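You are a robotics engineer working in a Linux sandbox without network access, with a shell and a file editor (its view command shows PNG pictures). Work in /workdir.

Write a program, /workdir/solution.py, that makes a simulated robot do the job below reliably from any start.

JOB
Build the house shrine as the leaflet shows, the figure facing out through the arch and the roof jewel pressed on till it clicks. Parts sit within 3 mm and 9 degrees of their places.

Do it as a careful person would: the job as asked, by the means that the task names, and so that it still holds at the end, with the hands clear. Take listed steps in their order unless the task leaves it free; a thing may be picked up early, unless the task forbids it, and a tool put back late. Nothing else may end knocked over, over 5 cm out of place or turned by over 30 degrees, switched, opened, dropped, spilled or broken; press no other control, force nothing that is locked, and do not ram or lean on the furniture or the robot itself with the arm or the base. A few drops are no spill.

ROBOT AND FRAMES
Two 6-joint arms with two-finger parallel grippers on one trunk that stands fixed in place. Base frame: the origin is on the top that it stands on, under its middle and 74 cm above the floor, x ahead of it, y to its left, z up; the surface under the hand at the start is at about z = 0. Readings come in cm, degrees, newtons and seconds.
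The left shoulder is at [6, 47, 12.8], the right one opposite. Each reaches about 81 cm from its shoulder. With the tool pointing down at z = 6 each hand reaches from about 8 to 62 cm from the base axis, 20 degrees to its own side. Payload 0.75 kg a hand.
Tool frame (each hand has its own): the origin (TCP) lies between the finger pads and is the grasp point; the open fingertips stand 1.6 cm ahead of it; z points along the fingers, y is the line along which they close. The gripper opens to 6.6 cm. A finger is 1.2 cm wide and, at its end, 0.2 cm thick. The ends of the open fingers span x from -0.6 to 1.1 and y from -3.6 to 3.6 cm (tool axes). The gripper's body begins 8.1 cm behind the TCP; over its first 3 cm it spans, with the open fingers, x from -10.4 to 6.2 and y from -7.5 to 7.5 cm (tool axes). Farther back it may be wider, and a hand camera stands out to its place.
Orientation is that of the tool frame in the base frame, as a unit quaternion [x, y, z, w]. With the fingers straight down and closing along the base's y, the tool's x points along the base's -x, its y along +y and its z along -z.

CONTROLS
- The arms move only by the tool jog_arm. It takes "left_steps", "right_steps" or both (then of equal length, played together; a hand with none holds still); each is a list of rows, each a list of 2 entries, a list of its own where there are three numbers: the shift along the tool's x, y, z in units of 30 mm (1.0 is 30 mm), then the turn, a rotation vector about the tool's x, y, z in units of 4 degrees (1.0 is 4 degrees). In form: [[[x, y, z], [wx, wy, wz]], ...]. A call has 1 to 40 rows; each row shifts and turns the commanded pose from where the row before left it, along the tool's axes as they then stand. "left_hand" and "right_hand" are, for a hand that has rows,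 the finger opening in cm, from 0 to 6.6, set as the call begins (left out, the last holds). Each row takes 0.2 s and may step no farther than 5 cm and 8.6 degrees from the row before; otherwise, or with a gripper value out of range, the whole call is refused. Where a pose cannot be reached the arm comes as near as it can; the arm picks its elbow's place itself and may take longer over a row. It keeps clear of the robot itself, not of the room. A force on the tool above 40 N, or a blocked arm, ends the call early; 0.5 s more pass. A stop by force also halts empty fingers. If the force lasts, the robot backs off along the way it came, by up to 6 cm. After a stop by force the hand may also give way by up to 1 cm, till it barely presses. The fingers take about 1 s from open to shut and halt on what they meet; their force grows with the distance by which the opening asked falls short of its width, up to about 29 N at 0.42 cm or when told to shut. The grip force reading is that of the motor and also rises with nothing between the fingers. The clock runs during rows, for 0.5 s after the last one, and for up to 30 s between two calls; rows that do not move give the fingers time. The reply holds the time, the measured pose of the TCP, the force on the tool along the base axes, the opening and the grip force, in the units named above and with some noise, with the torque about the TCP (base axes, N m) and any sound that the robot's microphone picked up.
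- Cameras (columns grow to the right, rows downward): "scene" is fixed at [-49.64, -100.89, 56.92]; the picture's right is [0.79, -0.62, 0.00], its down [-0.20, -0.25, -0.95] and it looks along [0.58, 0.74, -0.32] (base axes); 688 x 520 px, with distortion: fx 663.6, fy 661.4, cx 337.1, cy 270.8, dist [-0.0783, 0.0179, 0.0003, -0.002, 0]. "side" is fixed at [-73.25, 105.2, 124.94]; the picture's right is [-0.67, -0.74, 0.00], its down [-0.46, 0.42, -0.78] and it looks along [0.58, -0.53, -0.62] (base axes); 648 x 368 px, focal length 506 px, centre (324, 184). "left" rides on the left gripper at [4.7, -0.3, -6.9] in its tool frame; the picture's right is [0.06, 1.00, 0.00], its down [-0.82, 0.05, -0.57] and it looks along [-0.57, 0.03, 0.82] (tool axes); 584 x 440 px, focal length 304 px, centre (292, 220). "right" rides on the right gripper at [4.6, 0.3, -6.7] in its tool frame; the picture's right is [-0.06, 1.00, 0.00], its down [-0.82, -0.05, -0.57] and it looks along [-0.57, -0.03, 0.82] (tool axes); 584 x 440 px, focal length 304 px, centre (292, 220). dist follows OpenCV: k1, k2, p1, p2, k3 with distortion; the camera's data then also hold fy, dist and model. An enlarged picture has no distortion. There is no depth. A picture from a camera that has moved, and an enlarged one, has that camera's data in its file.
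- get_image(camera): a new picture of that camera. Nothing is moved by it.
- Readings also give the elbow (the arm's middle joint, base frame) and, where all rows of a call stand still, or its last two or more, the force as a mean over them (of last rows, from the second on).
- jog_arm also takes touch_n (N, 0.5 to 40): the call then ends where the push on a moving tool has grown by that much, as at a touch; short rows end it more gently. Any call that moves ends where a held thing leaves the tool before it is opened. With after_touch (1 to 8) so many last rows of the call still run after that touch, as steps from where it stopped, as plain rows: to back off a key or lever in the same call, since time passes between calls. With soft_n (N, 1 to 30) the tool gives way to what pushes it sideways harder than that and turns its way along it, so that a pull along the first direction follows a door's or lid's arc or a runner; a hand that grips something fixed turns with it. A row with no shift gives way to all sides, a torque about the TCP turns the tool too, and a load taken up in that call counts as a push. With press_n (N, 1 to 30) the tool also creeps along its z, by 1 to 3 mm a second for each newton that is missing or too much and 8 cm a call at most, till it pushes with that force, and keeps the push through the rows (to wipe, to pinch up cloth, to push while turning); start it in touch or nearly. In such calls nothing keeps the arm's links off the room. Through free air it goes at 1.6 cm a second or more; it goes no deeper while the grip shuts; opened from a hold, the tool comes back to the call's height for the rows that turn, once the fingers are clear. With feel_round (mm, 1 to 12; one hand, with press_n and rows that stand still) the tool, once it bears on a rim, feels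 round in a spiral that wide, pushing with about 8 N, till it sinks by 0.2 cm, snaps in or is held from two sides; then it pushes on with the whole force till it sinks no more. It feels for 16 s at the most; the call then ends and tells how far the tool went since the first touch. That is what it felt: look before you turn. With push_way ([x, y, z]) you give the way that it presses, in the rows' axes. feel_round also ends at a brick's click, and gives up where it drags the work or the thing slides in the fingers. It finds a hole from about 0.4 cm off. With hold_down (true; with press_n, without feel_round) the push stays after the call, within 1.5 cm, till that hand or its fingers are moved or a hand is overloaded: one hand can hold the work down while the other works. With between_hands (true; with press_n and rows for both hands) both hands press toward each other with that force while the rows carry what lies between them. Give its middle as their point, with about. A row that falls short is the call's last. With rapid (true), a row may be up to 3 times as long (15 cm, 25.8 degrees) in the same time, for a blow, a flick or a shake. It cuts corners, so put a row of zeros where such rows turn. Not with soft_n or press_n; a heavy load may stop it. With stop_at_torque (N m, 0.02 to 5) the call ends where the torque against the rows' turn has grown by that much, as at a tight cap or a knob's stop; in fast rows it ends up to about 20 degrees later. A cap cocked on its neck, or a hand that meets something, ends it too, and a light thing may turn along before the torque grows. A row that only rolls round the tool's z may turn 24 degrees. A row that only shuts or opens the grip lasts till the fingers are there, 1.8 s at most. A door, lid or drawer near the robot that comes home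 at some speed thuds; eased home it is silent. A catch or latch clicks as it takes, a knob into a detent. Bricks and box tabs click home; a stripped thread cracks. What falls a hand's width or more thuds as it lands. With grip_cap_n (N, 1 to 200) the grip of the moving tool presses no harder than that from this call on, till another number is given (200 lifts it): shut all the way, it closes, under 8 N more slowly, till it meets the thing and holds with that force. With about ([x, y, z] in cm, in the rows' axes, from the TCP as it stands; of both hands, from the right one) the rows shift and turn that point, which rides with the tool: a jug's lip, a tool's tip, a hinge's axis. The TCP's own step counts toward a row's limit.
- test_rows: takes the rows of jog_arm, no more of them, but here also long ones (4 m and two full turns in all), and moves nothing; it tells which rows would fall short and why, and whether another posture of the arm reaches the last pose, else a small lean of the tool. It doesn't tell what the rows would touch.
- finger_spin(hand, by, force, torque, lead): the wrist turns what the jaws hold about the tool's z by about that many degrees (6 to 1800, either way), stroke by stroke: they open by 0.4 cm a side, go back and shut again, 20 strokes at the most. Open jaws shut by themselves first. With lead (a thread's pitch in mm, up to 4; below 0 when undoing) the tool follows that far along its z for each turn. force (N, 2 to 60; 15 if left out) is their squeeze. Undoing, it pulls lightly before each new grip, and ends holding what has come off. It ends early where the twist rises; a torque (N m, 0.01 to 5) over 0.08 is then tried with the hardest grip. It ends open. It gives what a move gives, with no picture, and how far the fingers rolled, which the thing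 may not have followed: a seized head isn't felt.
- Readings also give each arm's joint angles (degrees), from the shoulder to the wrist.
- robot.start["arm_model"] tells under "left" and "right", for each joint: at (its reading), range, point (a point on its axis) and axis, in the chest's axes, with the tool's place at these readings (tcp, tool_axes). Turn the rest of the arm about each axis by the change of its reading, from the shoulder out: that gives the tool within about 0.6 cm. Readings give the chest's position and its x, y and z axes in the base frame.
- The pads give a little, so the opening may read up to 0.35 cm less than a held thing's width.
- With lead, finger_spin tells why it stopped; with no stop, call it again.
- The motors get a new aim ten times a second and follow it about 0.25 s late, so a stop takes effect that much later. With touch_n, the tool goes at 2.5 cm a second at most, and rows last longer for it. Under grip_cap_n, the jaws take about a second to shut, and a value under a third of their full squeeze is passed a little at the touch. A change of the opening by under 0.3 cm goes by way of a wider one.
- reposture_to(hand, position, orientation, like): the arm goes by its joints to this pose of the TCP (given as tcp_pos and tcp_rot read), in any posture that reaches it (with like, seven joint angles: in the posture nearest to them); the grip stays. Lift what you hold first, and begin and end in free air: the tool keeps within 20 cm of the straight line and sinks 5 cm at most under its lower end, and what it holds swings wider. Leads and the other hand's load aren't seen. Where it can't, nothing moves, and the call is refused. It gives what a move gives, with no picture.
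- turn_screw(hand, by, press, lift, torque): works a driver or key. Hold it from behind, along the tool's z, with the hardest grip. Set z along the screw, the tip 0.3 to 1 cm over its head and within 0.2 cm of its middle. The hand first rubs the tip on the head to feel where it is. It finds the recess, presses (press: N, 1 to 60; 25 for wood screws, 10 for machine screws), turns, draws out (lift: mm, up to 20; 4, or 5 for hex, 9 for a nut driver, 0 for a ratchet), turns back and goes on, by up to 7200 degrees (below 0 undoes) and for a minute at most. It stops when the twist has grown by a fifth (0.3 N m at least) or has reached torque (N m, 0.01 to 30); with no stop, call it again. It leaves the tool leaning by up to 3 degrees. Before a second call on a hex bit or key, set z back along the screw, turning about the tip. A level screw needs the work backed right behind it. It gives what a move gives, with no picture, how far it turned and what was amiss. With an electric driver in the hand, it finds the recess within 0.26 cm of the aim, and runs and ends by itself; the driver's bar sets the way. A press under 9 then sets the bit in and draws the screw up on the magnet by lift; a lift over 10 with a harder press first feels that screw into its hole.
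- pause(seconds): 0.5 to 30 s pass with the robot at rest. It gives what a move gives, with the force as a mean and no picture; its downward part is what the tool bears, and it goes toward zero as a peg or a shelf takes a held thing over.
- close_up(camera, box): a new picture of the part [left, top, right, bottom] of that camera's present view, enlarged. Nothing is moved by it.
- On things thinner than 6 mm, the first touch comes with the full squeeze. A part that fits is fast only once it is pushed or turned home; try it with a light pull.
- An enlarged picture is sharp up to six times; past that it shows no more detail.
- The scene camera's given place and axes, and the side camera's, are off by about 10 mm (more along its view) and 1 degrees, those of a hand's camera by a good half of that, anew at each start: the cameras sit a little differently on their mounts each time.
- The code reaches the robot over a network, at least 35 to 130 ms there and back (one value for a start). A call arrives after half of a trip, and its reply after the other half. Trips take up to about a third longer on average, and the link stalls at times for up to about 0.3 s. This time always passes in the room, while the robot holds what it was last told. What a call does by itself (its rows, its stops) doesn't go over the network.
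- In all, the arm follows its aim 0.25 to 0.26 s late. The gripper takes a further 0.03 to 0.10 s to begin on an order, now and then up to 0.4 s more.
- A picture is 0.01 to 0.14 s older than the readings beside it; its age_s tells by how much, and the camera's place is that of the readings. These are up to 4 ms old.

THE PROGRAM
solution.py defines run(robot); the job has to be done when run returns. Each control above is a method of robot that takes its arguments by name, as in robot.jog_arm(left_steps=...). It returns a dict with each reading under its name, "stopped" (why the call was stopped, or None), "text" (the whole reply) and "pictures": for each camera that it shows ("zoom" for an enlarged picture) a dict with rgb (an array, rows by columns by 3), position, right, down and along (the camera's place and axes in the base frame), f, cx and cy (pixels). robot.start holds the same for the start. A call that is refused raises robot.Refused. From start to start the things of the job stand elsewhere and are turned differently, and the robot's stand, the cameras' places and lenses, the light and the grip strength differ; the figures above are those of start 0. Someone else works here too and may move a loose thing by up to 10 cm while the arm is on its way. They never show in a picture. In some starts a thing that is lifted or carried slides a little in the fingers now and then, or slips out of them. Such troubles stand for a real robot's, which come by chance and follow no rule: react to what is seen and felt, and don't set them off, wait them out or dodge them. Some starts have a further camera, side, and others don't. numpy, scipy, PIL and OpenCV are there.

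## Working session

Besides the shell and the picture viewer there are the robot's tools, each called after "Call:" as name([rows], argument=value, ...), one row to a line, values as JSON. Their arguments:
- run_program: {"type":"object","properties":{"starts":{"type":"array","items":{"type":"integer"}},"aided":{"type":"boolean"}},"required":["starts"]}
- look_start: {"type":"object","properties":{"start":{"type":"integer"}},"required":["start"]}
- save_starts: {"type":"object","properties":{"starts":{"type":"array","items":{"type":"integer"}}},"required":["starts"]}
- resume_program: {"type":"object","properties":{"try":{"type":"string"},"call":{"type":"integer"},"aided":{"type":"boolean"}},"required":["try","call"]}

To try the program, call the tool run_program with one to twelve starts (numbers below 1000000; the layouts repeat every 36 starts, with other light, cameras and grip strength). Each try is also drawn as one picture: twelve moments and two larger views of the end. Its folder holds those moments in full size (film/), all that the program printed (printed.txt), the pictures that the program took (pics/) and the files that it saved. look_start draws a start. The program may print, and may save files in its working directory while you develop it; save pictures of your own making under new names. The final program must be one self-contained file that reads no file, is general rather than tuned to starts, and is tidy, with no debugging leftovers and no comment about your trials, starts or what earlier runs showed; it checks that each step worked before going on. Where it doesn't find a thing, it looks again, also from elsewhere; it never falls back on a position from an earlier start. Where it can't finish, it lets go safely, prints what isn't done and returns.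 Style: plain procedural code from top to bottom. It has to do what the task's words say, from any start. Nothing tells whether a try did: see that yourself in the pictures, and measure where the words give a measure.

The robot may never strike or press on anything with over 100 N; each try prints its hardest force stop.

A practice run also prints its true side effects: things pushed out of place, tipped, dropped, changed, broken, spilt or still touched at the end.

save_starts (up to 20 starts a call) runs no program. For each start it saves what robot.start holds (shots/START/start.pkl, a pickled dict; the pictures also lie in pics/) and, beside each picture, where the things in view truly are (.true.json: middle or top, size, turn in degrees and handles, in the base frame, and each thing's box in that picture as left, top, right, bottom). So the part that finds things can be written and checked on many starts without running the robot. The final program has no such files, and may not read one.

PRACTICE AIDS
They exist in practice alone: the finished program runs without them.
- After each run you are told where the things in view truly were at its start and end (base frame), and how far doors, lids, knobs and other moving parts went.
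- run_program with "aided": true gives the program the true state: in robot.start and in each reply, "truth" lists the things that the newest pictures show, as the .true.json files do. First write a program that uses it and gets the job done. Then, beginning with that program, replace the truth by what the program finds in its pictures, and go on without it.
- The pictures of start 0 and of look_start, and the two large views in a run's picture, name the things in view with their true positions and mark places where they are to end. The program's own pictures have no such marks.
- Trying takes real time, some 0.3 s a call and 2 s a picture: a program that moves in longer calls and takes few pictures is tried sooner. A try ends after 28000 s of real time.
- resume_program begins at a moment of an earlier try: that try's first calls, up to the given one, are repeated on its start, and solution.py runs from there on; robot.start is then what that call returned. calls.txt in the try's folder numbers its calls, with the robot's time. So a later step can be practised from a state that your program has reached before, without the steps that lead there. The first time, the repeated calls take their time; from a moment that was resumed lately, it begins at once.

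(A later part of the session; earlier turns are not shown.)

```bash
cd /workdir && cat src/i_grip.py src/j_handle.py
```

```text
# ---------------------------------------------------------------- choosing grips and places

RECESS = 0.6
# Where each part belongs on the base, in the leaflet's order.
SEATS = {
    'halo': flat(0, 5.7, DECK - 1), 'lotus': flat(0, PEG, DECK), 'figure': flat(0, PEG, DECK + 1.7),
    **{'post %d' % (n + 1): flat(4.5 * i, 3 + 4.5 * j, DECK - 1) for n, (i, j) in enumerate(CORNERS)},
    'plain': flat(0, 7.5, DECK), 'lattice 1': flat(-4.5, 3, DECK, 90), 'lattice 2': flat(4.5, 3, DECK, 90), 'arch': flat(0, -1.5, DECK),
    'bowl': flat(0, -6.9, DECK - RECESS), 'candlestick 1': flat(-5, -6.9, DECK - RECESS), 'candlestick 2': flat(5, -6.9, DECK - RECESS),
    'lid': flat(0, -6.9, DECK - RECESS + 2.18), 'ceiling': flat(0, 3, DECK + 12), 'roof': flat(0, 3, DECK + 13), 'jewel': flat(0, 3, DECK + 18.12)}
ROUND, QUARTERS, HALVES = range(0, 360, 15), range(0, 360, 90), (0, 180)
TILTS = (0, 12, 24, 36, -18)
# For parts that lie on their side: tilts that serve to stand them up, and places along them where they can be gripped square on.
STEEP = dict(post=(50, 65, -50, -65), candlestick=(48, 60, -45), figure=(48, 60, -45), jewel=(45,))
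STATIONS = dict(post=(3.5, 7.0, 10.5), candlestick=(2.1, 5.3), figure=(2.4,), jewel=(1.4,))
# Flat parts that have fallen are pinched by their edges or by a side bar: the places across them, and the tilts.
EDGEWISE = dict(flat_halo=([0], (90, -90, -80)), flat_arch=((-3.35, 3.35), (90, -90, -70)), flat_lattice=((-3.43, 3.43), [-60]))
Grip = namedtuple('Grip', 'tip width opening yaws turns depth')
# Height of the fingertips on the part, its width there, the opening beforehand, the directions of the grip,
# the turns of the part that make no difference, and how deep the part goes into its seat.
GRIPS = dict(
    base=Grip(2.45, 0.94, 2.8, QUARTERS, [0], 0.0), halo=Grip(8.2, 0.5, 2.2, [0], HALVES, 1.0),
    lotus=Grip(0.5, 4.35, 6.2, range(0, 90, 15), QUARTERS, 0.9), figure=Grip(3.7, 2.9, 5.2, ROUND, [0], 0.9),
    post=Grip(11.0, 1.8, 3.6, [0], QUARTERS, 1.0), plain=Grip(10.0, 0.5, 1.9, [0], HALVES, 12.0),
    lattice=Grip(8.6, 0.5, 2.2, [0], HALVES, 12.0), arch=Grip(10.4, 0.5, 2.2, [0], HALVES, 12.0),
    bowl=Grip(1.5, 4.0, 6.0, [0], ROUND, RECESS), candlestick=Grip(4.7, 0.98, 3.0, [0], ROUND, RECESS),
    lid=Grip(1.75, 1.24, 3.2, [0], ROUND, 0.62), ceiling=Grip(1.15, 3.0, 5.0, [0], QUARTERS, 1.0),
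    roof=Grip(3.9, 3.36, 5.4, [0], QUARTERS, 1.4), jewel=Grip(0.85, 2.25, 4.2, [0], ROUND, 0.9),
    flat_halo=Grip(5.4, 5.5, 6.6, [90], HALVES, 0.0), flat_arch=Grip(3.6, 1.2, 3.4, [90], HALVES, 0.0),
    flat_lattice=Grip(0.93, 1.05, 1.65, [90], HALVES, 0.0), prod=Grip(11.8, 0.0, 0.1, [0], ROUND, 0.0))
PINCH = np.array([0.27, 0.0, 1.6])
LIFT = 4.5
RECEIVING = 4.6
SPARE_REACH = 1.2
SHIFT_COST = 2.5
TIGHTEST = -0.15


def holds(kind):
    """The tool's poses in the frame of a part: one row for each grip, one column for each equivalent turn."""
    grip, rows = GRIPS[kind], []
    if kind in EDGEWISE:
        ways = list(product(*EDGEWISE[kind], [grip.tip]))
    else:
        ways = [(0, tilt, grip.tip) for tilt in TILTS + STEEP.get(kind, ())]
        ways += [(0, tilt, z - 0.5) for tilt in (90, -90) for z in STATIONS.get(kind, ())]
    for yaw, (x, tilt, tip) in product(grip.yaws, ways):
        R = aim(yaw, tilt)
        T = pose((x, PEG * (kind == 'base'), tip + 0.5 * abs(R[2, 0]) + 0.4 * abs(R[2, 2])) - R @ (PINCH - (0, 0, 0.4)), R)
        rows.append([flat(0, 0, 0, turn) @ T for turn in grip.turns])
    return np.array(rows)


HOLDS = {kind: holds(kind) for kind in GRIPS}


def style(name, T):
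    """Which of the grips suits a part at a pose."""
    fallen = 'flat_' + kind_of(name)
    return fallen if fallen in EDGEWISE and lean_of(T) > 45 else kind_of(name)


def strain(h, tools, rise):
    """How awkward tool poses and the way up from them are for an arm; infinite where it cannot take them."""
    low, high, (trunk, foot) = inverse(h, tools), inverse(h, raised(tools, rise)), body_room(tools)
    cost = ((np.maximum(62 - high[..., 2], 0) / 24) ** 2 + (np.maximum(35 - low[..., 4], 0) / 15) ** 2 + (low[..., 3] / 90) ** 2
            + (np.maximum(np.abs(low[..., 5]) - 150, 0) / 20) ** 2 + np.maximum(np.abs(low - high).max(-1) / rise - 4, 0) / 3
            + np.maximum(2 - trunk, 0) + np.maximum(2.6 - foot, 0) + np.maximum(1 - foot, 0)
            + (np.arccos(np.clip(-tools[..., 2, 2], -1, 1)) / 1.22) ** 2 + (5 * tools[..., 2, 1]) ** 2)
    able = (np.minimum(slack(h, low), slack(h, high)) > 1) & (np.abs(low[..., 3]) < 110) & (trunk > 0) & (tools[..., 2, 2] < -0.35)
    return np.where(able, cost, np.inf)


def crowding(tools, rise, gap, space):
    """How little room the hand has at tool poses and on the way up from them; infinite where it has none."""
    balls, room = hand_balls(gap), np.inf
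    for height in np.linspace(0, rise, 2 + int(rise / 3)):
        points = np.moveaxis(raised(tools, height)[..., :3, :] @ np.c_[balls[:, :3], np.ones(len(balls))].T, -1, -2)
        free = box_distance(points.reshape(-1, 3), space).reshape(points.shape[:-1])
        free = np.minimum(free, np.where(balls[:, 3] > 1, points[..., 2] - 0.5, 9)) - balls[:, 3]
        room = np.minimum(room, np.min(free - 0.6 * (balls[:, 3] > 1), axis=-1))
    return np.where(room > TIGHTEST, 0.5 / np.clip(room, 0.15, 2.0) + 20 * np.maximum(0.15 - room, 0), np.inf)


def seat_rise(name):
    return GRIPS[kind_of(name)].depth + 3.0


def room_costs(name, T, rise, things):
    """The cost of each grip and turn for the room that it has among the things; steep grips are a last resort."""
    kind = style(name, T)
    near = {n: P for n, P in things.items() if n != name and (n == 'leaflet' or norm(P[:2, 3] - T[:2, 3]) < 32)}
    space, steep = obstacles('left', things=near, partner=False), HOLDS[kind][..., 2, 2] > -0.75
    return crowding(T @ HOLDS[kind], rise, GRIPS[kind].opening, space) + 10 * steep


def costs(name, T, rise, things):
    """The cost of having a part in hand at a pose, for each arm, grip and turn."""
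    return np.array([strain(h, T @ HOLDS[style(name, T)], rise) for h in SIDE]) + room_costs(name, T, rise, things)


def fits_arm(h, name, tool, rise, things):
    """Whether the whole arm has room at a tool pose and above it."""
    hand, space = hand_balls(GRIPS[kind_of(name)].opening), obstacles(h, [name], things, partner=False)
    return all(clearance(h, inverse(h, raised(tool, z)), hand, space)[0] > TIGHTEST for z in (0, rise))


def choose_grip(name, target, rise, things, failed=()):
    """The cost, the arm and the hold that best suit both picking a part up and putting it at the target, unlike tool poses that failed."""
    if style(name, things[name]) in EDGEWISE:
        target, rise = things[name], LIFT
    hold, hands = HOLDS[style(name, things[name])], list(SIDE)
    pick, place = costs(name, things[name], LIFT, things), costs(name, target, rise, things)
    pick[[ARM[h]['held'] is not None for h in hands]] = np.inf
    for tool in failed:
        pick += 4 * (np.sum((things[name] @ hold * tool)[..., :3, :3], axis=(-2, -1)) > 1 + 2 * np.cos(np.radians(20)))
    for _ in range(60):
        total = pick + place.min(2, keepdims=True)
        arm, grip, first = np.unravel_index(total.argmin(), total.shape)
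        last = place[arm, grip].argmin()
        if np.isinf(total.min()):
            break
        if not fits_arm(hands[arm], name, target @ hold[grip, last], rise, things):
            place[arm, grip, last] = np.inf
        elif not fits_arm(hands[arm], name, things[name] @ hold[grip, first], LIFT, things):
            pick[arm, grip, first] = np.inf
        else:
            return total.min(), hands[arm], hold[grip, first]
    return np.inf, None, None


def foreseen(site, name):
    """The things as they will stand when it is a part's turn."""
    earlier = list(SEATS)[:list(SEATS).index(name)]
    return {**THINGS, 'base': site, **{part: site @ SEATS[part] for part in earlier}}


def covered(poses, name):
    """Points spread over the ground that a thing covers at each of some poses."""
    a, b = BLOCKS[kind_of(name)][0][:2]
    points = np.array(list(product(np.linspace(-a, a, 2 + int(a)), np.linspace(-b, b, 2 + int(b)), [0.5], [1])))
    return (poses[..., :3, :] @ points.T).swapaxes(-1, -2)


def gaps(points, names):
    """How far each of an array of points stays from the named things."""
    space = obstacles('left', things={n: THINGS[n] for n in names}, partner=False)
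    return box_distance(points.reshape(-1, 3), space).reshape(points.shape[:-1])


def way(A, B):
    """Poses on the straight way from one to another."""
    step = between(A, B)
    return np.array([nudge(A, step * share) for share in np.linspace(0, 1, 2 + int(norm(step[:3]) / 2 + norm(step[3:]) * 6))])


def on_its_side(name):
    """The attitude in which a toppled part lies level on the table, about its middle, with the same side down."""
    x, y, _ = -THINGS[name][2, :3]
    return pose((0, 0, BLOCKS[kind_of(name)][0][1]), rot('y', 90) @ turn_z(-np.arctan2(y, x))) @ pose(-middle_of(name))


def resting_place(name, site, lying):
    """A free place on the table, off the base's way to its site, where a part can be stood or laid and be taken on from, or None."""
    kind, here, seat, later = kind_of(name), THINGS[name], site @ SEATS[name], foreseen(site, name)
    attitude, turns = (on_its_side(name), range(0, 360, 45)) if lying else (np.eye(4), range(0, 360 // len(GRIPS[kind].turns), 45))
    spots = GROUND[::6, ::6][free_ground([name])[::6, ::6]]
    swept = covered(way(THINGS['base'], site), 'base').reshape(-1, 3)
    room = np.minimum(gaps(spots, set(THINGS) - {name}), cdist(spots, swept).min(1) - 1) - np.abs(apply(attitude, FRAMES[kind])[:, :2]).max()
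    keep = (room > 2.5) & (spots[:, 0] > 12) & (np.abs(spots[:, 1]) < 40)
    places = np.reshape([flat(x, y, 0, yaw) for x, y, _ in spots[keep] for yaw in turns], (-1, 4, 4)) @ attitude
    there = np.array([[strain(h, places[:, None] @ row, LIFT).min(1) for row in HOLDS[kind]] for h in SIDE])
    stood_next = lying and name in SMALL
    onward = np.where(HOLDS[kind][:, 0, 2, 2] < -0.35, 0, np.inf) if stood_next else costs(name, seat, seat_rise(name), later).min(2)
    total = 8 / np.minimum(np.repeat(room[keep], len(turns)), 8) + np.linalg.norm(places[:, :2, 3] - here[:2, 3], axis=1) / 50
    for cost in (costs(name, here, LIFT, THINGS).min(2), onward):
        total = total + (there + cost[..., None]).min((0, 1))
    for T in places[np.argsort(total)[:min(30, np.isfinite(total).sum())]]:
        if choose_grip(name, T, LIFT, THINGS)[1] and (stood_next or choose_grip(name, seat, seat_rise(name), {**later, name: T})[1]):
            return T
    return None


def meeting(h, seat):
    """A pose in free air for the part that a hand holds by its edges, and the hold by which the other hand can take it on to its seat."""
    g, (name, inside), space = other(h), ARM[h]['held'], obstacles(h, partner=False)
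    turns = Rotation.from_euler('ZX', DICE.uniform((0, -30), (360, 30), (5000, 2)), degrees=True).as_matrix()
    places = np.array([pose(DICE.uniform((18, -25, 5), (45, 25, 30)), R) for R in turns])
    grips, onward = HOLDS[kind_of(name)], costs(name, seat, seat_rise(name) + 0.5, THINGS)[list(SIDE).index(g)].min(1, keepdims=True)
    cost = strain(h, places @ inv(inside), LIFT)[:, None, None] + strain(g, places[:, None, None] @ grips, LIFT) + 2 * onward
    for n, row, turn in np.argwhere(np.isfinite(cost))[np.argsort(cost[np.isfinite(cost)])]:
        T, hold = places[n], grips[row, turn]
        q = inverse(h, T @ inv(inside))
        if clearance(h, q, hand_balls(ARM[h]['gap'], ARM[h]['held']), space).min() > 3:
            shared = dict(space, balls=np.concatenate((space['balls'],) + arm_balls(h, q, hand_balls(ARM[h]['gap']))))
            if all(clearance(g, inverse(g, raised(T @ hold, z)), hand_balls(RECEIVING), shared).min() > 1.6 for z in (0, LIFT)):
                return T, hold
    raise Trouble('the hands cannot meet to pass the %s' % name)


def site_cost(site, blockers):
    """The cost of building at a site, and all small parts that have to be put elsewhere first."""
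    total, blockers = 0.0, list(blockers)
    for name, seat in SEATS.items():
        things = {n: T for n, T in foreseen(site, name).items() if n == name or n not in blockers or T is not THINGS[n]}
        rise = seat_rise(name) + SPARE_REACH
        cost = np.inf if name in blockers else choose_grip(name, site @ seat, rise, things)[0]
        if name in SMALL and cost > 3.5:
            aside = choose_grip(name, site @ seat, rise, {**things, name: raised(site @ seat, 0.5)})[0]
            if name in blockers or aside + SHIFT_COST < cost:
                cost, blockers = aside + SHIFT_COST, blockers + [name] * (name not in blockers)
        total += min(cost, 40)
    return total, blockers


def building_site():
    """The place for the base from which the arms best reach all seats, and the small parts that are in the way there."""
    here, fixed = THINGS['base'], set(THINGS) - set(SMALL) - {'base'}
    sites = np.array([here] + [flat(x, y, 0, yaw_of(here) + turn) for x, y, turn in product(range(16, 42, 2), range(-13, 11, 2), range(-24, 25, 12))])
    points = covered(sites, 'base')
    room = np.minimum(gaps(points, fixed), np.linalg.norm(points, axis=2) - 7).min(1)
    sites, room = (a[(room > 1.2) | (np.arange(len(room)) == 0)] for a in (sites, room))
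    effort = 6 / np.clip(room, 1, 6) + [norm(between(here, T) * (1, 1, 1, 12, 12, 12)) / 12 + 1.5 * (n > 0) for n, T in enumerate(sites)]
    total = effort.copy()
    for name, seat in SEATS.items():
        things = foreseen(np.eye(4), name)
        built = {n: T for n, T in things.items() if T is not THINGS[n]}
        pick = costs(name, THINGS[name], LIFT, {n: T for n, T in things.items() if n not in built}).min(2)
        if name in SMALL:
            pick = np.minimum(pick, min(pick.min(), 9) + SHIFT_COST)
        place = np.array([strain(h, (sites @ seat)[:, None, None] @ HOLDS[kind_of(name)], seat_rise(name) + SPARE_REACH) for h in SIDE])
        place = place + room_costs(name, seat, seat_rise(name), built)
        total += np.minimum((place.min(3) + pick[:, None]).min((0, 2)), 40)
    options, checked = [], []
    for n in np.argsort(total)[:200]:
        swept = covered(way(here, sites[n]), 'base')
        if n == 0 or gaps(swept, fixed).min() > min(1.0, room[0] - 0.3):
            blockers = [name for name in SMALL if n and gaps(swept, [name]).min() < 1.2]
            options.append((total[n] + SHIFT_COST * len(blockers), n, blockers))
    for _, n, blockers in sorted(options):
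        if len(checked) > 5 and min(checked)[0] < 45 or len(checked) > 20:
            break
        if all(norm(between(sites[n], sites[m]) * (1, 1, 1, 12, 12, 12)) > 3 for _, m, _ in checked):
            if n == 0 or choose_grip('base', sites[n], LIFT, {k: T for k, T in THINGS.items() if k not in blockers})[1]:
                cost, blockers = site_cost(sites[n], blockers)
< truncated lines 248-263 >
... point of the tool where the goal pose has it."""
    q, weights = inverse(h, goal), np.array([50, 50, 50, 0.7, 0.7, 2.0])
    q[1] = shoulder
    for _ in range(4):
        tool, axes, points = chain(h, q)
        miss = np.r_[apply(goal, point) - apply(tool, point), np.degrees(between(tool, goal)[3:])]
        J = np.vstack([np.radians(np.cross(axes, apply(tool, point) - points).T), axes.T]) * (1, 0, 1, 1, 1, 1)
        q = q + np.linalg.lstsq(J * weights[:, None], miss * weights, rcond=None)[0]
    return q


def poise(h, goal, point, height):
    """Bring the shoulder, the joint with most friction, to its angle at the goal while the tool stays at a height over that.
    It keeps still during the fine moves that follow, which steer the given point of the tool."""
    arm, wanted = ARM[h], inverse(h, goal)[1]
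    for _ in range(5):
        off = wanted - arm['q'][1]
        if abs(off) < 0.4:
            break
        command = led(h, [pinned(h, raised(goal, height), point, wanted)])[0]
        command[1] = wanted + np.sign(off) * max(np.sign(off) * (arm['command'] - arm['q'])[1], 0.6)
        play(h, np.linspace(arm['command'], command, 3)[1:], 1)
    low, high = (pinned(h, raised(goal, z), point, arm['q'][1]) for z in (0, STROKE))
    back = np.where(high >= low, 1, -1)
    arm['stance'] = dict(point=point, shoulder=arm['q'][1], preload=back * np.maximum(SWING - np.abs(high - low), 0), bias=-back * DRAG, strokes=0)


def height_over(h, goal):
    point = ARM[h]['stance']['point']
    return apply(ARM[h]['tool'], point)[2] - apply(goal, point)[2]


def sink(h, goal, heights, gain=0.0, preloads=0.0, swing=0.0):
    """Move finely through heights over the goal, the shoulder turning by swing. With a gain, the move ends in free air and
    teaches the bias of the commands and of the force. Tells the height reached."""
    arm, stance, turns = ARM[h], ARM[h]['stance'], np.linspace(0, swing, len(heights) + 1)[1:]
    rows = np.array([pinned(h, raised(goal, z), stance['point'], arm['q'][1] + turn) for z, turn in zip(heights, turns)])
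    rows += stance['bias'] + np.outer(preloads, stance['preload'])
    rows[:, 1] = stance['shoulder'] + turns
    play(h, rows)
    stance['shoulder'] += swing
    stance['bias'] += gain * (arm['command'] - arm['q'] - stance['bias'])
    if gain and not swing:
        stance['idle'] = arm['borne']
    return height_over(h, goal)


def stroke(h, goal, height, further=()):
    """Come down to a height over the goal with each joint's slack taken up the same way; learn from it, or go on through further heights."""
    stance, heights = ARM[h]['stance'], np.r_[height + STROKE * np.array([1, 0.6, 0.24, 0]), further]
    stance['strokes'] += 1
    return sink(h, goal, heights, 0 if further else max(1 / stance['strokes'], 0.3), [1, 0.6] + [0] * (len(heights) - 2))


def bear_down(h, goal, end, step=0.4):
    """Lower the tool to a height over the goal, never aiming far below where it is, unless it stalls or bears on something.
    Tells the height at which it has stopped."""
    arm, height, stalls = ARM[h], height_over(h, goal), 0
    while height > end + 0.1 and 2 * stalls + max(arm['borne'] - arm['stance']['idle'], 0) < 10 and not LINK['clicked']:
        before, height = height, sink(h, goal, np.linspace(height, max(height - step, end - 0.1) - 0.15 * stalls, 4)[1:])
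        stalls = stalls + 1 if before - height < 0.1 else 0
    return height


def glide(h, goal, end):
    """Lower the tool a long way, with the shoulder too, to about a height over the goal. Tells the height at which it has stopped."""
    height, stalls = height_over(h, goal), 0
    while height > end + 0.4 and stalls < 2:
        heights = np.linspace(height, max(height - 1.3, end), 5)[1:]
        swing = inverse(h, raised(goal, heights[-1]))[1] - ARM[h]['q'][1]
        before, height = height, sink(h, goal, heights, 0.5 * (stalls == 0), swing=swing / (1 + stalls))
        stalls = stalls + 1 if before - height < 0.15 else 0
    return height


def press(h, force):
    """Push straight down with about so many newtons."""
    arm, stance = ARM[h], ARM[h]['stance']
    tool, axes, points = chain(h, arm['q'])
    torques = -force * np.cross(axes, apply(tool, stance['point']) - points)[:, 2] / 100
    lead = np.where(SWING > 0, stance['bias'], BAND)
    play(h, np.linspace(arm['command'], arm['q'] + lead + torques / STIFFNESS, 4)[1:])


def lift_hand(h, height, pace=0.4):
    """Go straight up, as far as the arm reaches."""
    path = straight(h, ARM[h]['tool'], raised(ARM[h]['tool'], height))
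    path = [q for q in path if q[2] > LOWEST[2] - 6]
    if path:
        follow(h, [path], 1, pace)


def owner_of(name):
    return next((owner for owner, parts in STORED.items() if name in parts), name)


def beside(T, but=()):
    """The models and poses of the known things round a place."""
    return known([name for name, P in THINGS.items() if name in but or norm(P[:2, 3] - T[:2, 3]) > 24])


def sight(h, name):
    """Look at a thing from the hand that hovers over it, and note its exact place. Tells whether it is there."""
    owner = owner_of(name)
    family, T = [owner] + list(STORED.get(owner, {})), THINGS[owner]
    view = look(h, bounds(owner, T, 1.5))
    found = locate([view], whole(owner), T, spread((0.4, 0.4, 0.08), (0.3, 0.3, 1.0 if owner in STORED else 2.5)), beside(T, family))
    there = found['share'] > 0.35 and found['share'] + found['suits'] > 0.8
    if there:
        put(owner, found['T'])
    return there


def find_again(name):
    """Search for a thing that is not where it was."""
    owner = owner_of(name)
    before = THINGS[owner]
    forget(owner)
    try:
        find_near(owner, apply(before, middle_of(owner)) * (1, 1, 0), not standing(owner, before))
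    finally:
        put(owner, THINGS.get(owner, before))


def hover(h, tool, opening):
    """Bring an open hand over a tool pose, the other arm making way. Tells whether it has got there and may come down."""
    park(other(h))
    set_gap(h, opening, 3)
    return go(h, inverse(h, raised(tool, LIFT)), 3) and permitted(h, [[inverse(h, tool)]])


def lower_hand(h, goal):
    """Come down on a tool pose from hovering. Tells the height over it at which the hand has stopped."""
    poise(h, goal, PINCH, 2.8)
    sink(h, goal, (2.6, 2.1, 1.7), 1.0)
    sink(h, goal, (1.3, 0.9, 0.6), 0.6)
    return bear_down(h, goal, 0.0, 0.6)


def ease(h):
    """Take the strain off what the hand bears on."""
    arm = ARM[h]
    play(h, [arm['q'] + np.clip(arm['command'] - arm['q'], -BAND, BAND)], 1)


def close_on(h, name, T, hold):
    """Lower the hand that hovers over a thing at a pose and shut it. Tells whether it holds the thing; if not, the hand is drawn up again."""
    arm, grip, goal, gap = ARM[h], GRIPS[style(name, T)], T @ hold, min(ARM[h]['gap'], WIDE)
    toppled, edgewise = lean_of(T) > 45, style(name, T) in EDGEWISE
    lowest = apply(goal, list(product((-0.25, 0.8), (-gap / 2, gap / 2), [1.6])))[:, 2].min()
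    if lower_hand(h, raised(goal, -0.1 if edgewise else toppled * max(0.4 - lowest, 0))) < 0.35 + 0.5 * toppled + 0.3 * edgewise:
        if toppled:
            ease(h)
        off = apply(inv(arm['tool']) @ goal, PINCH) - PINCH
        set_gap(h, 0, 5)
        if abs(arm['gap'] - grip.width + 0.1) < 0.25 + 0.08 * grip.width:
            STORED.get(owner_of(name), {}).pop(name, None)
            THINGS.pop(name, None)
            arm.update(held=(name, pose(off * (1, 0, 1)) @ inv(hold)), pinch=arm['gap'], skew=np.eye(4), origin=T, style=style(name, T))
            return True
        set_gap(h, gap, 5)
    lift_hand(h, LIFT)
    return False


def grasp(name, target, rise):
    """Close a hand on a thing, with a grip that also suits its target. Gives the hand."""
    failed = []
    for attempt in range(5):
        _, h, hold = choose_grip(name, target, rise, THINGS, failed)
        if h is None:
            raise Trouble('no grip on the %s is within reach' % name)
        tool = THINGS[name] @ hold
        if not hover(h, tool, GRIPS[style(name, THINGS[name])].opening):
            failed.append(tool)
            continue
        if sight(h, name):
            if close_on(h, name, THINGS[name], hold):
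                return h
            failed.append(tool)
            if len(failed) > 1 and owner_of(name) in SLOTS:
                del STORED[owner_of(name)][name]
        find_again(name)
    raise Trouble('the %s could not be grasped' % name)


def held_pose(h):
    return ARM[h]['skew'] @ ARM[h]['tool'] @ ARM[h]['held'][1]


def carry(h, target, rise, shift):
    """Take the held part to its target plus a shift, at the handiest of its equivalent turns. Gives the target at that turn."""
    name, inside = ARM[h]['held']
    grip, ARM[h]['skew'] = GRIPS[kind_of(name)], np.eye(4)
    park(other(h))
    targets = np.array([target @ flat(0, 0, 0, turn) for turn in grip.turns])
    tools = targets @ inv(inside)
    cost = strain(h, tools, rise) + crowding(tools, rise, grip.opening, obstacles(h, partner=False))
    for n in np.argsort(cost)[:np.isfinite(cost).sum()]:
        if fits_arm(h, name, tools[n], rise, THINGS) and go(h, inverse(h, moved(tools[n], shift))):
            return targets[n]
    raise Trouble('the place of the %s is out of reach' % name)


def open_hand(h):
    ARM[h]['held'] = None
    ease(h)
    set_gap(h, GRIPS[ARM[h]['style']].opening, 5)


def release(h):
    """Let go of the held part gently, and draw the hand up."""
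    THINGS[ARM[h]['held'][0]] = held_pose(h)
    open_hand(h)
    lift_hand(h, LIFT)


def hand_over(h, seat):
    """Pass a part that is held by its edges to the other hand, which takes it by the top. Gives that hand."""
    g, (name, inside) = other(h), ARM[h]['held']
    park(g)
    T, hold = meeting(h, seat)
    if not (go(h, inverse(h, T @ inv(inside))) and hover(g, held_pose(h) @ hold, RECEIVING)):
        raise Trouble('the hands do not meet to pass the %s' % name)
    T, giver = held_pose(h), [(fingers(ARM[h]['gap']), ARM[h]['tool'])]
    found = locate([look(g, bounds(name, T, 1.5))], SHAPES[kind_of(name)], T, spread(0.3, 2.5, lever=T[:3, :3] @ middle_of(name)), giver)
    if not close_on(g, name, found['T'] if found['share'] > 0.4 else T, hold):
        raise Trouble('the %s has not been passed to the other hand' % name)
    ARM[g]['origin'] = THINGS['rack'] @ SLOTS['rack'][name]
    open_hand(h)
    follow(h, [straight(h, ARM[h]['tool'], ARM[h]['tool'] @ pose((0, 0, -LIFT)))], 1, 0.4)
    return g


def put_down(h, place):
    """Put the held part at a place on the table, or back where it came from."""
    name, inside = ARM[h]['held']
    place = carry(h, place, LIFT, (0, 0, 2.5))
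    goal = place @ inv(inside)
    poise(h, goal, inside[:3, 3] if lean_of(place) < 45 else PINCH, 2.3)
    sink(h, goal, (2.0, 1.5, 1.0), 1.0)
    bear_down(h, goal, -0.3)
    release(h)
    settle(name, pose((*THINGS[name][:2, 3], place[2, 3]), place[:3, :3]))


def shift_aside(name, site):
    """Stand a small part at a handier place on the table; lay a toppled part that cannot be stood up in a handier way.
    Tells whether it has been moved."""
    place = resting_place(name, site, False) if name in SMALL else None
    if place is None and kind_of(name) in STATIONS and lean_of(THINGS[name]) > 45:
        place = resting_place(name, site, True)
    if place is None:
        return False
    h = grasp(name, place, LIFT)
    upright = standing(name, ARM[h]['origin'])
    lift_hand(h, LIFT)
    put_down(h, place)
    if not (upright and sight(h, name)):
        find_again(name)
    return True


def drag_clear(name):
    """Draw a flat part that cannot be pinched where it lies to open ground, with shut fingers pressed on it."""
    middle, spots = apply(THINGS[name], middle_of(name)), GROUND[free_ground([name])]
    cost = np.linalg.norm(spots - middle, axis=1) + 4 * np.maximum(9 - gaps(spots, set(THINGS) - {name}), 0) + 0.3 * np.abs(spots[:, 0] - 30)
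    start, shift = pose(middle - (0, 0, GRIPS['prod'].tip - 0.3)), unit((spots[cost.argmin()] - middle) * (1, 1, 0)) * 6
    _, h, hold = choose_grip('prod', moved(start, shift), LIFT, {n: T for n, T in THINGS.items() if n != name} | {'prod': start})
    if h and hover(h, start @ hold, GRIPS['prod'].opening):
        lower_hand(h, raised(start @ hold, -0.5))
        pressing = raised(ARM[h]['tool'], -0.7)
        follow(h, [straight(h, pressing, moved(pressing, shift))], 1, 0.15)
        lift_hand(h, LIFT)
        find_again(name)


def look_after_base():
    """Note where the base stands now, with all that is on it."""
    found = examine('base', THINGS['base'])[1]
    if found is None:
        find_again('base')
    put('base', level(THINGS['base'] if found is None else found))


def slide_base(site):
    """Draw the base over the table by its peg."""
    h = grasp('base', site, LIFT)
    inside = ARM[h]['held'][1]
    start = held_pose(h)
    follow(h, [inverse(h, way(start, flat(*site[:2, 3], start[2, 3], yaw_of(site)))[1:] @ inv(inside))], 2, 0.25)
    release(h)
    put('base', flat(*THINGS['base'][:2, 3], 0, yaw_of(site)))
    look_after_base()


def holder():
    return next((h for h in SIDE if ARM[h]['held']), None)


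def slipped(h):
    """Whether the fingers have shut farther than the held part would let them."""
    return ARM[h]['gap'] < 0.9 * ARM[h]['pinch'] - 0.15


def draw_up(h):
    """Lift the held part clear of what it may stand in; note it as lost if it has left the fingers."""
    arm, name = ARM[h], ARM[h]['held'][0]
    over = between(THINGS['base'] @ SEATS[name], held_pose(h))
    if slipped(h):
        LOST[name] = arm['tool'][:3, 3] * (1, 1, 0)
        open_hand(h)
    lift_hand(h, max(seat_rise(name) - over[2], 1.0) if norm(over[:2]) < 3 else LIFT)


def put_back(h):
    """Return what a hand still holds to where it was taken from."""
    if ARM[h]['held'] and ARM[h]['held'][0] == 'base':
        release(h)
    if ARM[h]['held']:
        draw_up(h)
    if ARM[h]['held']:
        put_down(h, ARM[h]['origin'])


def find_lost():
    for name in list(LOST):
        find_near(name, LOST[name], name not in LARGE)
        del LOST[name]


def prepare_site():
    """Bring the base to where both arms can build on it."""
    for attempt in range(5):
        try:
            if attempt:
                for h in SIDE:
                    put_back(h)
                find_lost()
                look_after_base()
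            site, blockers = building_site()
            if all(shift_aside(name, site) for name in blockers) and norm(between(THINGS['base'], site)) > 0.01:
                slide_base(site)
            base = THINGS['base']
            if norm(between(base, site) * (1, 1, 1, 0, 0, 12)) < 1.5 and all(
                    choose_grip(name, base @ SEATS[name], seat_rise(name) + 0.5, foreseen(base, name))[1] for name in SEATS if name not in SMALL):
                return
        except Trouble as trouble:
            print(trouble)
```

```bash
cd /workdir && cat src/k_build.py src/l_main.py; cat exp/drop2.py; cat tr.sh
```

```text
# ---------------------------------------------------------------- seating the parts

POSTS = ['post 1', 'post 2', 'post 3', 'post 4']
PANELS = {'plain': POSTS[:2], 'lattice 1': POSTS[::2], 'lattice 2': POSTS[1::2], 'arch': POSTS[2:]}
# The parts that each part stands on or in; the others stand on the base itself.
SUPPORTS = dict(PANELS, figure=['lotus'], lid=['bowl'], ceiling=POSTS, roof=['ceiling'], jewel=['roof'])
# How far a part may lie off its known place in the hand, in cm along and degrees about the tool's axes.
CARRIED, MEASURED, PUSHED = ((0.2, 0.1, 0.2), (0.7, 2.0, 0.7)), ((0.1, 0.04, 0.1), (0.4, 0.8, 0.4)), ((0.06, 0.03, 0.08), (0.3, 2.0, 0.3))


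def nearest_turn(name, T, like):
    """The equivalent of a part's pose that is turned most like another."""
    turns = GRIPS[kind_of(name)].turns
    off = yaw_of(like) - yaw_of(T)
    return T @ flat(0, 0, 0, off if turns == ROUND else off - wrap(off, 360 / len(turns)))


def seat_of(name):
    """Where a part has to go, given how its supports stand."""
    seat, supports = SEATS[name], SUPPORTS.get(name, [])
    if not supports:
        return THINGS['base'] @ seat
    meant, found = [], []
    for support in supports:
        point = seat[:3, 3] + (0, 0, GRIPS[kind_of(name)].depth)
        if len(supports) > 1:
            point[:2] = SEATS[support][:2, 3] + 0.16 * (name in PANELS) * (seat - SEATS[support])[:2, 3]
        meant.append(point)
        found.append(apply(STORED['base'][support] @ inv(SEATS[support]), point))
    meant, found = np.array(meant), np.array(found)
    a, b = ((p - p.mean(0)) @ (1, 1j, 0) for p in (meant, found))
    turn = np.degrees(np.angle(np.vdot(a, b))) if len(supports) > 1 else yaw_of(STORED['base'][supports[0]]) * (0.5 if name == 'figure' else 1)
    return THINGS['base'] @ moved(seat, np.mean(found - meant, axis=0)) @ flat(0, 0, 0, turn)


def key_points(name, T):
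    """The points of a part at a pose, and of its seat, that a camera should see."""
    kind = kind_of(name)
    a, b, _, _, _ = BLOCKS[kind][0]
    ring = np.array([(i * a, j * b, 0) for i, j in CORNERS]) * (0.7 if BLOCKS[kind][0][4] else 1.05)
    top = min(BLOCKS[kind][-1][3], GRIPS[kind].tip)
    mouth = raised(THINGS['base'] @ SEATS[name], GRIPS[kind].depth + 0.1)
    return np.r_[apply(T, ring + (0, 0, 0.5)), apply(T, ring + (0, 0, top)), apply(mouth, ring)]


def skewed_look(h, points, give):
    """A picture, placed by what is known of the arm's error at the shrine; give is the share of that error that may be left."""
    view = dict(look(h, points), skew=ARM[h]['skew'], give=give)
    move_view(view, view['skew'])
    return view


def observe(h, name, T, stay, move, give=1.0):
    """Pictures of a part at the shrine: by the other hand from where it is and from a new place, and last by the hand at the part."""
    arm, g, points = ARM[h], other(h), key_points(name, T)
    centre, size = points.mean(0), norm(np.ptp(points, axis=0))
    frame = np.r_[points + (2.5, 2.5, 1.5), points - (2.5, 2.5, 2.5), points + (2.5, -2.5, 0), points - (2.5, -2.5, 0)]
    views = [skewed_look(g, frame, give)] if stay else []
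    if move:
        if ARM[g]['gap'] < WIDE - 0.5:
            set_gap(g, WIDE, 2)
        hand, depth = hand_balls(GRIPS[kind_of(name)].opening, arm['held']), T[2, 3] - (THINGS['base'] @ SEATS[name])[2, 3]
        spare = np.concatenate([np.concatenate(arm_balls(h, inverse(h, raised(arm['tool'], z)), hand)) for z in (-depth, -depth / 2, 3)])
        ways = [camera(g)['T'][:3, 3] - centre] + [arm['tool'][:3, 0]] * (name in FLAT) if stay else [arm['tool'][:3, 1]]
        face(g, points, far=(14 + 0.5 * size, 22 + 0.7 * size), rise=(10, 35) if name in ('ceiling', 'roof') else (22, 48), skip=[name],
             unlike=[centre + direction * (1, 1, 0) for direction in ways], spare=spare)
        ARM[g]['skew'] = np.eye(4)
        views.append(skewed_look(g, frame, max(give, 1.0)))
    for view in views:
        then = forward(h, view['partner'])
        view.update(drift=then @ inv(arm['tool']), hand=view['hand'] + [(fingers(arm['gap']), arm['skew'] @ then)])
    return views + [dict(skewed_look(h, frame, give), drift=np.eye(4))]


def anchor(view, name, guess, pivot, others):
    """Move a view so that it shows the shrine where that is noted. Gives the camera as a body that may give about the pivot."""
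    base, shift, turn = THINGS['base'], 0.3 * view['give'], 0.5 * view['give']
    found = locate([view], whole('base', [name]), base, spread(shift, turn, lever=pivot - base[:3, 3]), others + [(SHAPES[kind_of(name)], guess)])
    view['anchored'] = found['share'] > 0.5
    M = base @ inv(found['T']) if view['anchored'] else np.eye(4)
    move_view(view, M)
    return dict(body(None, pose(pivot), spread(shift, turn)), T=M @ pose(pivot))


def support_body(views, name, scene):
    """A support as a body to be fitted. A post stands upright in its hole, or leans outward where the views clearly show that."""
    doubt, found = spread(0.05, (0.8, 0.8, 2.0)), []
    if name not in POSTS:
        return body(SHAPES[kind_of(name)], flat(*THINGS[name][:3, 3], yaw_of(THINGS[name])), doubt)
    i, j = CORNERS[POSTS.index(name)]
    foot = THINGS['base'] @ raised(SEATS[name], 1)
    for axis, degrees in [('x', 0)] + [(axis, sign * lean) for axis, sign in (('x', -j), ('y', i)) for lean in (3.5, 5.5, 7.5)]:
        found.append(body(SHAPES['post'], foot @ pose(R=rot(axis, degrees)) @ flat(0, 0, -1, yaw_of(STORED['base'][name])), doubt))
        fit([view for view in views if view['anchored']], found[-1:], scene)
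        if found[0]['share'] > 0.7 or found[0]['counts'][:, 1].sum() < 40:
            break
    best = max(found, key=lambda b: b['share'])
    return best if best['share'] > max(0.7, found[0]['share'] + 0.15) else found[0]


def leaning():
    return [post for post in POSTS if post in STORED['base'] and lean_of(STORED['base'][post]) > 2.8]


def gauge(name, views, guess, doubt, held, least, yaws=(0,)):
    """Measure a part at the shrine together with its supports and the errors of the arms. Gives its pose, or None where less than
    the least share of its edges is found."""
    base, model, supports = THINGS['base'], SHAPES[kind_of(name)], SUPPORTS.get(name, [])
    others, pivot = beside(base, ['base', name] + list(STORED['base'])), key_points(name, guess)[-4:].mean(0)
    cameras = [anchor(view, name, guess, pivot, others) for view in views]
    keep = [n for n, view in enumerate(views) if view['anchored'] or held and view is views[-1]]
    if len(keep) < 1 + held:
        return None
    views, cameras = [views[n] for n in keep], [cameras[n] for n in keep]
    ride = cameras[-1]['T'] @ pose(-pivot) if held else np.eye(4)
    wider = doubt + spread(0.12 * views[-1]['give'], 0.2)
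    part = recognise(views, model, ride @ guess, wider, yaws, others + [(whole('base', [name]), base)])
    part.update(guess=guess if len(yaws) == 1 else inv(ride) @ part['T'], doubt=doubt, held=held)
    bodies = [part, body(whole('base', [name] + supports), base, spread(0.005, 0.02))]
    bodies += [support_body(views, s, others + [(model, part['T']), (whole('base', [name, s]), base)]) for s in supports]
    fit(views, bodies, others, cameras, (9, 6, 4, 3, 2.5) if name in PANELS else (6, 4, 3, 2.5))
    if part['share'] < least:
        return None
    for support, b in zip(supports, bodies[2:]):
        STORED['base'][support] = nearest_turn(support, inv(base) @ b['T'], SEATS[support])
    for view, b in zip(views, cameras):
        ARM[view['arm']]['skew'] = b['T'] @ pose(-pivot) @ view['skew']
    put('base', base)
    return part['T']


def measure_held(h, stay, move, doubt, give, least=0.45, yaws=(0,)):
    """Find how the held part lies in the hand, and how the hand stands to the shrine. Tells whether the part was seen."""
    arm, name = ARM[h], ARM[h]['held'][0]
    views = observe(h, name, held_pose(h), stay, move, give)
    if slipped(h):
        raise Trouble('the %s has slipped from the fingers' % name)
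    tool, T = arm['skew'] @ arm['tool'], held_pose(h)
    T = gauge(name, views, T, spread(*doubt, tool[:3, :3], apply(tool, PINCH) - T[:3, 3]), True, least, yaws)
    if T is not None:
        arm['held'] = (name, inv(arm['skew'] @ arm['tool']) @ T)
    return T is not None


def goal_of(h, seat):
    """The tool's pose, as it is read, when the held part sits in the seat; the way up from it is truest at the part's present height."""
    name, inside = ARM[h]['held']
    up = np.clip((held_pose(h) - seat)[2, 3], 0, GRIPS[kind_of(name)].depth)
    return raised(inv(ARM[h]['skew']) @ raised(nearest_turn(name, seat, held_pose(h)), up) @ inv(inside), -up)


def misfit(name, T):
    """How far a part's pose is off its seat: sideways, upward (cm) and turned (degrees)."""
    seat = seat_of(name)
    off = between(seat, nearest_turn(name, T, seat))
    return norm(off[:2]), off[2], np.degrees(norm(off[3:]))


def line_up(h, roving):
    """Measure the held part over its seat and learn the stroke that will take it in; a roving partner looks from two new places.
    Gives the seat."""
    name = ARM[h]['held'][0]
    depth, yaws = GRIPS[kind_of(name)].depth, dict(lotus=(-30, -15, 0, 15, 30), figure=(-20, 0, 20)).get(name, [0])
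    if not any(measure_held(h, n > 0 or not roving, n > 0 or roving, [np.multiply(d, 1 + n) for d in CARRIED], 1 + n / 2, yaws=yaws) for n in range(3)):
        raise Trouble('the %s is not seen at the shrine' % name)
    if leaning():
        raise Trouble('the %s leans' % leaning()[0])
    goal = goal_of(h, seat_of(name))
    poise(h, raised(goal, depth - 0.3), ARM[h]['held'][1][:3, 3], 2.4)
    for _ in range(3):
        stroke(h, goal, depth + 1.0)
    if not (measure_held(h, True, roving, MEASURED, 0.4, yaws=[yaw / 2 for yaw in yaws]) or measure_held(h, True, True, CARRIED, 1.0, 0.35, yaws)):
        raise Trouble('the %s is not seen over its seat' % name)
    stroke(h, goal_of(h, seat_of(name)), depth + 0.7)
    return seat_of(name)


def feed_panel(h, seat):
    """Feed a panel down its grooves. Tells whether both have taken it: one that has missed turns in the fingers or pushes a post aside."""
    name, inside = ARM[h]['held']
    for _ in range(10):
        if not (measure_held(h, True, False, PUSHED, 0.3, 0.35) or measure_held(h, True, True, PUSHED, 1.0, 0.3)):
            return False
        goal, tops = goal_of(h, seat), [apply(THINGS[post], (0, 0, 13)) for post in PANELS[name]]
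        height, twist = height_over(h, goal), np.degrees(between(inside, ARM[h]['held'][1])[4])
        if abs(twist) > 1.6 or (norm(tops[0] - tops[1]) - 9) * height / 12 > 0.22:
            return False
        if height < 9.6:
            glide(h, goal, 0.7)
            return True
        if height > 11.72:
            moves = bear_down(h, goal, height - 0.2, 0.22) < height - 0.08
        elif height > 11.2:
            moves = bear_down(h, goal, height - 0.7, 0.35) < height - 0.48
        else:
            moves = glide(h, goal, 8.7) < 9.5
        if not moves:
            return False
    return False


def click_home(h):
    """Press the held jewel on, a little harder each time, till it clicks."""
    for force in (6, 9, 12):
        if not LINK['clicked']:
            press(h, force)


def insert(h, seat, fall):
    """Lower the lined-up part into its seat. Tells whether it can be let go there, to sink by no more than the given fall."""
    name = ARM[h]['held'][0]
    depth = GRIPS[kind_of(name)].depth
    start = depth + (0.6 if name in PANELS else 0.35)
    stroke(h, goal_of(h, seat), start, [start - z for z in (0.0, 0.2, 0.35, 0.5, 0.7)])
    if name in PANELS and not feed_panel(h, seat):
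        return False
    bear_down(h, goal_of(h, seat), -0.2)
    if LINK['clicked']:
        return True
    measure_held(h, True, False, PUSHED, 0.4, 0.35)
    side, up, _ = misfit(name, held_pose(h))
    if name in PANELS:
        return True
    if side > 0.35 or up > depth - 0.27:
        return False
    if name == 'jewel':
        click_home(h)
        return LINK['clicked'] or up < 0.25
    if up > 0.2:
        press(h, 6)
    return misfit(name, held_pose(h))[1] < fall


def right_post(post):
    """Push a leaning post back with the shut fingers of a free hand, till it stands up."""
    outward = unit(THINGS[post][:3, 2] * (1, 1, 0))
    start = moved(THINGS['base'] @ SEATS[post], 4.4 * outward)
    _, h, hold = choose_grip('prod', start, LIFT, {**THINGS, 'prod': start})
    if h and hover(h, start @ hold, GRIPS['prod'].opening) and sight(h, post):
        upright = THINGS['base'] @ SEATS[post]
        goal, space = moved(upright, 4.4 * outward) @ hold, obstacles(h, things={post: upright}, partner=False)
        if lower_hand(h, goal) < 0.35:
            for push in np.arange(0.4, 4.5, 0.4):
                if clearance(h, ARM[h]['q'], hand_balls(ARM[h]['gap']), space)[0] > 0.45:
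                    sink(h, moved(goal, -push * outward), [0.0])
        lift_hand(h, LIFT)
    STORED['base'][post] = SEATS[post]
    put('base', level(THINGS['base']))


def set_in(h):
    """Take the held part to the shrine, and try till it is in its seat."""
    name = ARM[h]['held'][0]
    for post in leaning():
        right_post(post)
    kind, seat = kind_of(name), seat_of(name)
    away = unit((seat - THINGS['base'] @ SEATS['halo'])[:3, 3] * (1, 1, 0)) * (kind in ('lotus', 'figure', 'post'))
    carry(h, seat, seat_rise(name), away + (0, 0, GRIPS[kind].depth + 2.8))
    for attempt in range(10):
        seat = line_up(h, attempt % 2 == 0)
        if insert(h, seat, 0.35 + 0.1 * attempt):
            return
        lift_hand(h, GRIPS[kind].depth + 2.0 - height_over(h, goal_of(h, seat)))
    raise Trouble('the %s does not go into its seat' % name)


def confirm(h, name):
    """Look at a part that has been let go, and note how it stands on the shrine. Tells whether it is in its seat."""
    guess, limits = nearest_turn(name, seat_of(name), THINGS[name]), np.array((0.3, 0.15, 2) if name in LARGE else (0.3, 0.3, 8))
    for n in range(3):
        T = gauge(name, observe(h, name, guess, True, n > 0), guess, spread(0.12 * (1 + n), 1.5 * (1 + n)), False, 0.5 - 0.1 * n)
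        if T is not None and (n == 2 or np.all(misfit(name, T) < limits)):
            base = THINGS['base']
            STORED['base'][name] = nearest_turn(name, inv(base) @ T, SEATS[name])
            put('base', level(nudge(base, sum(between(base, inv(ARM[g]['skew']) @ base) for g in SIDE) / 4)))
            return np.all(misfit(name, THINGS[name]) < limits + (0.05, 0.05, 1)) and not leaning()
    LOST[name] = THINGS.pop(name)[:3, 3]
    return False


def fetch(name):
    """Take a part up from wherever it is. Gives the hand."""
    find_lost()
    seat, rise = seat_of(name), seat_rise(name)
    for first in (True, False, False):
        movable = first and name in SMALL and name not in STORED['base'] or lean_of(THINGS[name]) > 45
        if movable and choose_grip(name, seat, rise, THINGS)[0] > (7 if name in SMALL else 40):
            if style(name, THINGS[name]) in EDGEWISE:
                drag_clear(name)
            else:
                shift_aside(name, THINGS['base'])
    h = grasp(name, seat, rise)
    draw_up(h)
    return h


def seat_part(name):
    """Put a part in its place on the shrine."""
    for attempt in range(4):
        try:
            if attempt:
                if holder():
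                    draw_up(holder())
                find_lost()
                look_after_base()
            h = holder() or fetch(name)
            if ARM[h]['style'] in EDGEWISE:
                h = hand_over(h, seat_of(name))
            set_in(h)
            release(h)
            seated = confirm(h, name)
            if LINK['clicked'] if name == 'jewel' else seated:
                return
        except Trouble as trouble:
            print(trouble)
    raise Trouble('the %s is not in its seat' % name)


# ---------------------------------------------------------------- the job

FAILURES = (Trouble, ArithmeticError, LookupError, ValueError, cv2.error)


def let_go(h):
    """Lower what a hand still holds onto whatever is under it, and open the fingers."""
    if ARM[h]['held']:
        name, inside = ARM[h]['held']
        goal = raised(ARM[h]['tool'], -held_pose(h)[2, 3])
        poise(h, ARM[h]['tool'], inside[:3, 3], 0.0)
        glide(h, goal, 0.0)
        release(h)


def run(robot):
    connect(robot)
    done = []
    try:
        views = learn_arms()
        for names in (LARGE, SMALL):
            seek(names, views)
            require(names)
        prepare_site()
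        for name in SEATS:
            seat_part(name)
            done.append(name)
    except FAILURES + (robot.Refused,) as failure:
        print('Stopped:', failure)
    for step, h in product((put_back, let_go, park), SIDE):
        try:
            step(h)
        except FAILURES + (robot.Refused,) as failure:
            print('While clearing the hands:', failure)
    left = [name for name in SEATS if name not in done]
    print('Not done: ' + ', '.join(left) if left else 'The shrine is built, and the jewel has clicked.')


# ---- practice only: let flat parts fall to rehearse the recovery
START = int(re.findall(r'start(\d+)', os.getcwd())[-1])
ORDER = [['halo', 'arch'], ['arch', 'lattice 1'], ['lattice 2', 'halo'], ['halo', 'lattice 1']][START % 4]
DEV.update(limit=640, dropped=[])


@wrapped('fetch')
def _(inner, name):
    h = inner(name)
    if name not in DEV['dropped']:
        DEV['dropped'].append(name)
        dice = np.random.default_rng(START + len(DEV['dropped']))
        here, spots = held_pose(h), GROUND[free_ground()]
        room = gaps(spots, set(THINGS))
        aim_at = (here[:3, 3] + THINGS['base'][:3, 3]) / 2 + dice.normal(size=3) * (4, 4, 0)
        for n in np.argsort(np.linalg.norm(spots - aim_at, axis=1) + 3 * np.maximum(6 - room, 0))[:400:20]:
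            goal = pose((*spots[n][:2], 5), here[:3, :3] @ rot('x', dice.choice((-14, 14)))) @ inv(ARM[h]['held'][1])
            if slack(h, inverse(h, goal)) > 0 and clearance(h, inverse(h, goal), hand_balls(1, ARM[h]['held']), obstacles(h))[0] > 1.5 and go(h, inverse(h, goal)):
                break
        set_gap(h, 3.0, 8)
        set_gap(h, 0, 5)
        print('DROPPED', name, held_pose(h)[:3, 3])
        DEV['score'] += 'D'
        raise Trouble('dropped for practice')
    return h


@wrapped('set_in')
def _(inner, h):
    name = ARM[h]['held'][0]
    if name == 'halo':
        return inner(h)
    T = held_pose(h)
    view = watch(bounds(name, T, 1.5), skip=[name], far=(20, 30), rise=(15, 45), unlike=[T[:3, 3] + T[:3, 0]])
    if view:
        b = locate([view], SHAPES[kind_of(name)], T, spread(0.4, 3), [(fingers(ARM[h]['gap']), ARM[h]['tool'])])
        print('  in hand', '%.2f' % b['share'], between(inv(ARM[h]['tool']) @ T, inv(ARM[h]['tool']) @ b['T']) * DEG)
    DEV['score'] += 'H'
    raise KeyError('practice over')


@wrapped('seat_part')
def _(inner, name):
    if name != 'halo':
        return
    for name in ORDER:
        saved = SUPPORTS.pop(name, None)
        try:
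            inner(name)
        except (Trouble, KeyError) as t:
            if 'time limit' in str(t):
                raise
            DEV['score'] += 'F' * isinstance(t, Trouble)
            LOST.clear()
            for h in SIDE:
                if ARM[h]['held']:
                    set_gap(h, ARM[h]['gap'], 1)
                    if go(h, home(h)):
                        let_go(h)
    raise Trouble('practice over')


@wrapped('tumbled')
def _(inner, views, name, place, reach):
    found = inner(views, name, place, reach)
    n = record('tumbled', name=name, views=[slim(v) for v in views], place=place, reach=reach, found=found, state=pickle.dumps(state()))
    print('  tumbled', n, name, reach, len(views), [(np.round(apply(T, middle_of(name)), 1).tolist(), round(lean_of(T))) for T in found[:6:2]])
    return found


@wrapped('settle')
def _(inner, name, T):
    inner(name, T)
    print('  settled', name, apply(T, middle_of(name)), round(lean_of(T)), np.round(T[2, 1], 2), owner_of(name))


@wrapped('close_on')
def _(inner, h, name, T, hold):
    old = globals()['set_gap']

    def spy(h, gap, *a):
        old(h, gap, *a)
        print('    gap', gap, ARM[h]['gap'])
        if gap == 0 and name in DEV['dropped']:
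            look(h, around(*apply(ARM[h]['tool'], PINCH), 5))
    globals()['set_gap'] = spy
    try:
        result = inner(h, name, T, hold)
    finally:
        globals()['set_gap'] = old
    print('  close_on', h, name, style(name, T), result)
    return result


@wrapped('hand_over')
def _(inner, h, seat):
    old = globals()['locate']

    def spy(views, model, T, *a):
        b = old(views, model, T, *a)
        n = record('pass', name=ARM[h]['held'][0], views=[slim(views[0])], guess=T, T=b['T'], state=pickle.dumps(state()))
        print('  passing', n, '%.2f' % b['share'], between(np.eye(4), inv(T @ pose((0, 0, 10))) @ b['T'] @ pose((0, 0, 10))) * DEG, 'gap', ARM[h]['gap'])
        return b
    globals()['locate'] = spy
    DEV['score'] += 'P'
    try:
        return inner(h, seat)
    finally:
        globals()['locate'] = old


@wrapped('drag_clear')
def _(inner, name):
    print('  dragging', name)
    DEV['score'] += 'G'
    inner(name)


@wrapped('find_near')
def _(inner, name, place, fallen):
    if name in DEV.setdefault('gone', []) or LINK['reply']['time_s'] > DEV['limit'] + 150:
        raise Trouble('gone')
    try:
        inner(name, place, fallen)
    except Trouble:
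        DEV['gone'].append(name)
        raise
#!/bin/bash
# tr.sh RUN [from-pattern] : compact trace
sed -n "/${2:-.}/,\$p" runs/$1/trace.txt | grep -v "sink\|poise\|CHECKP\|^  File\|^    \S\|^  *[~^]\|^$" | sed 's/ sd \[[^]]*\]//; s/  */ /g' | cut -c1-${3:-190}
```

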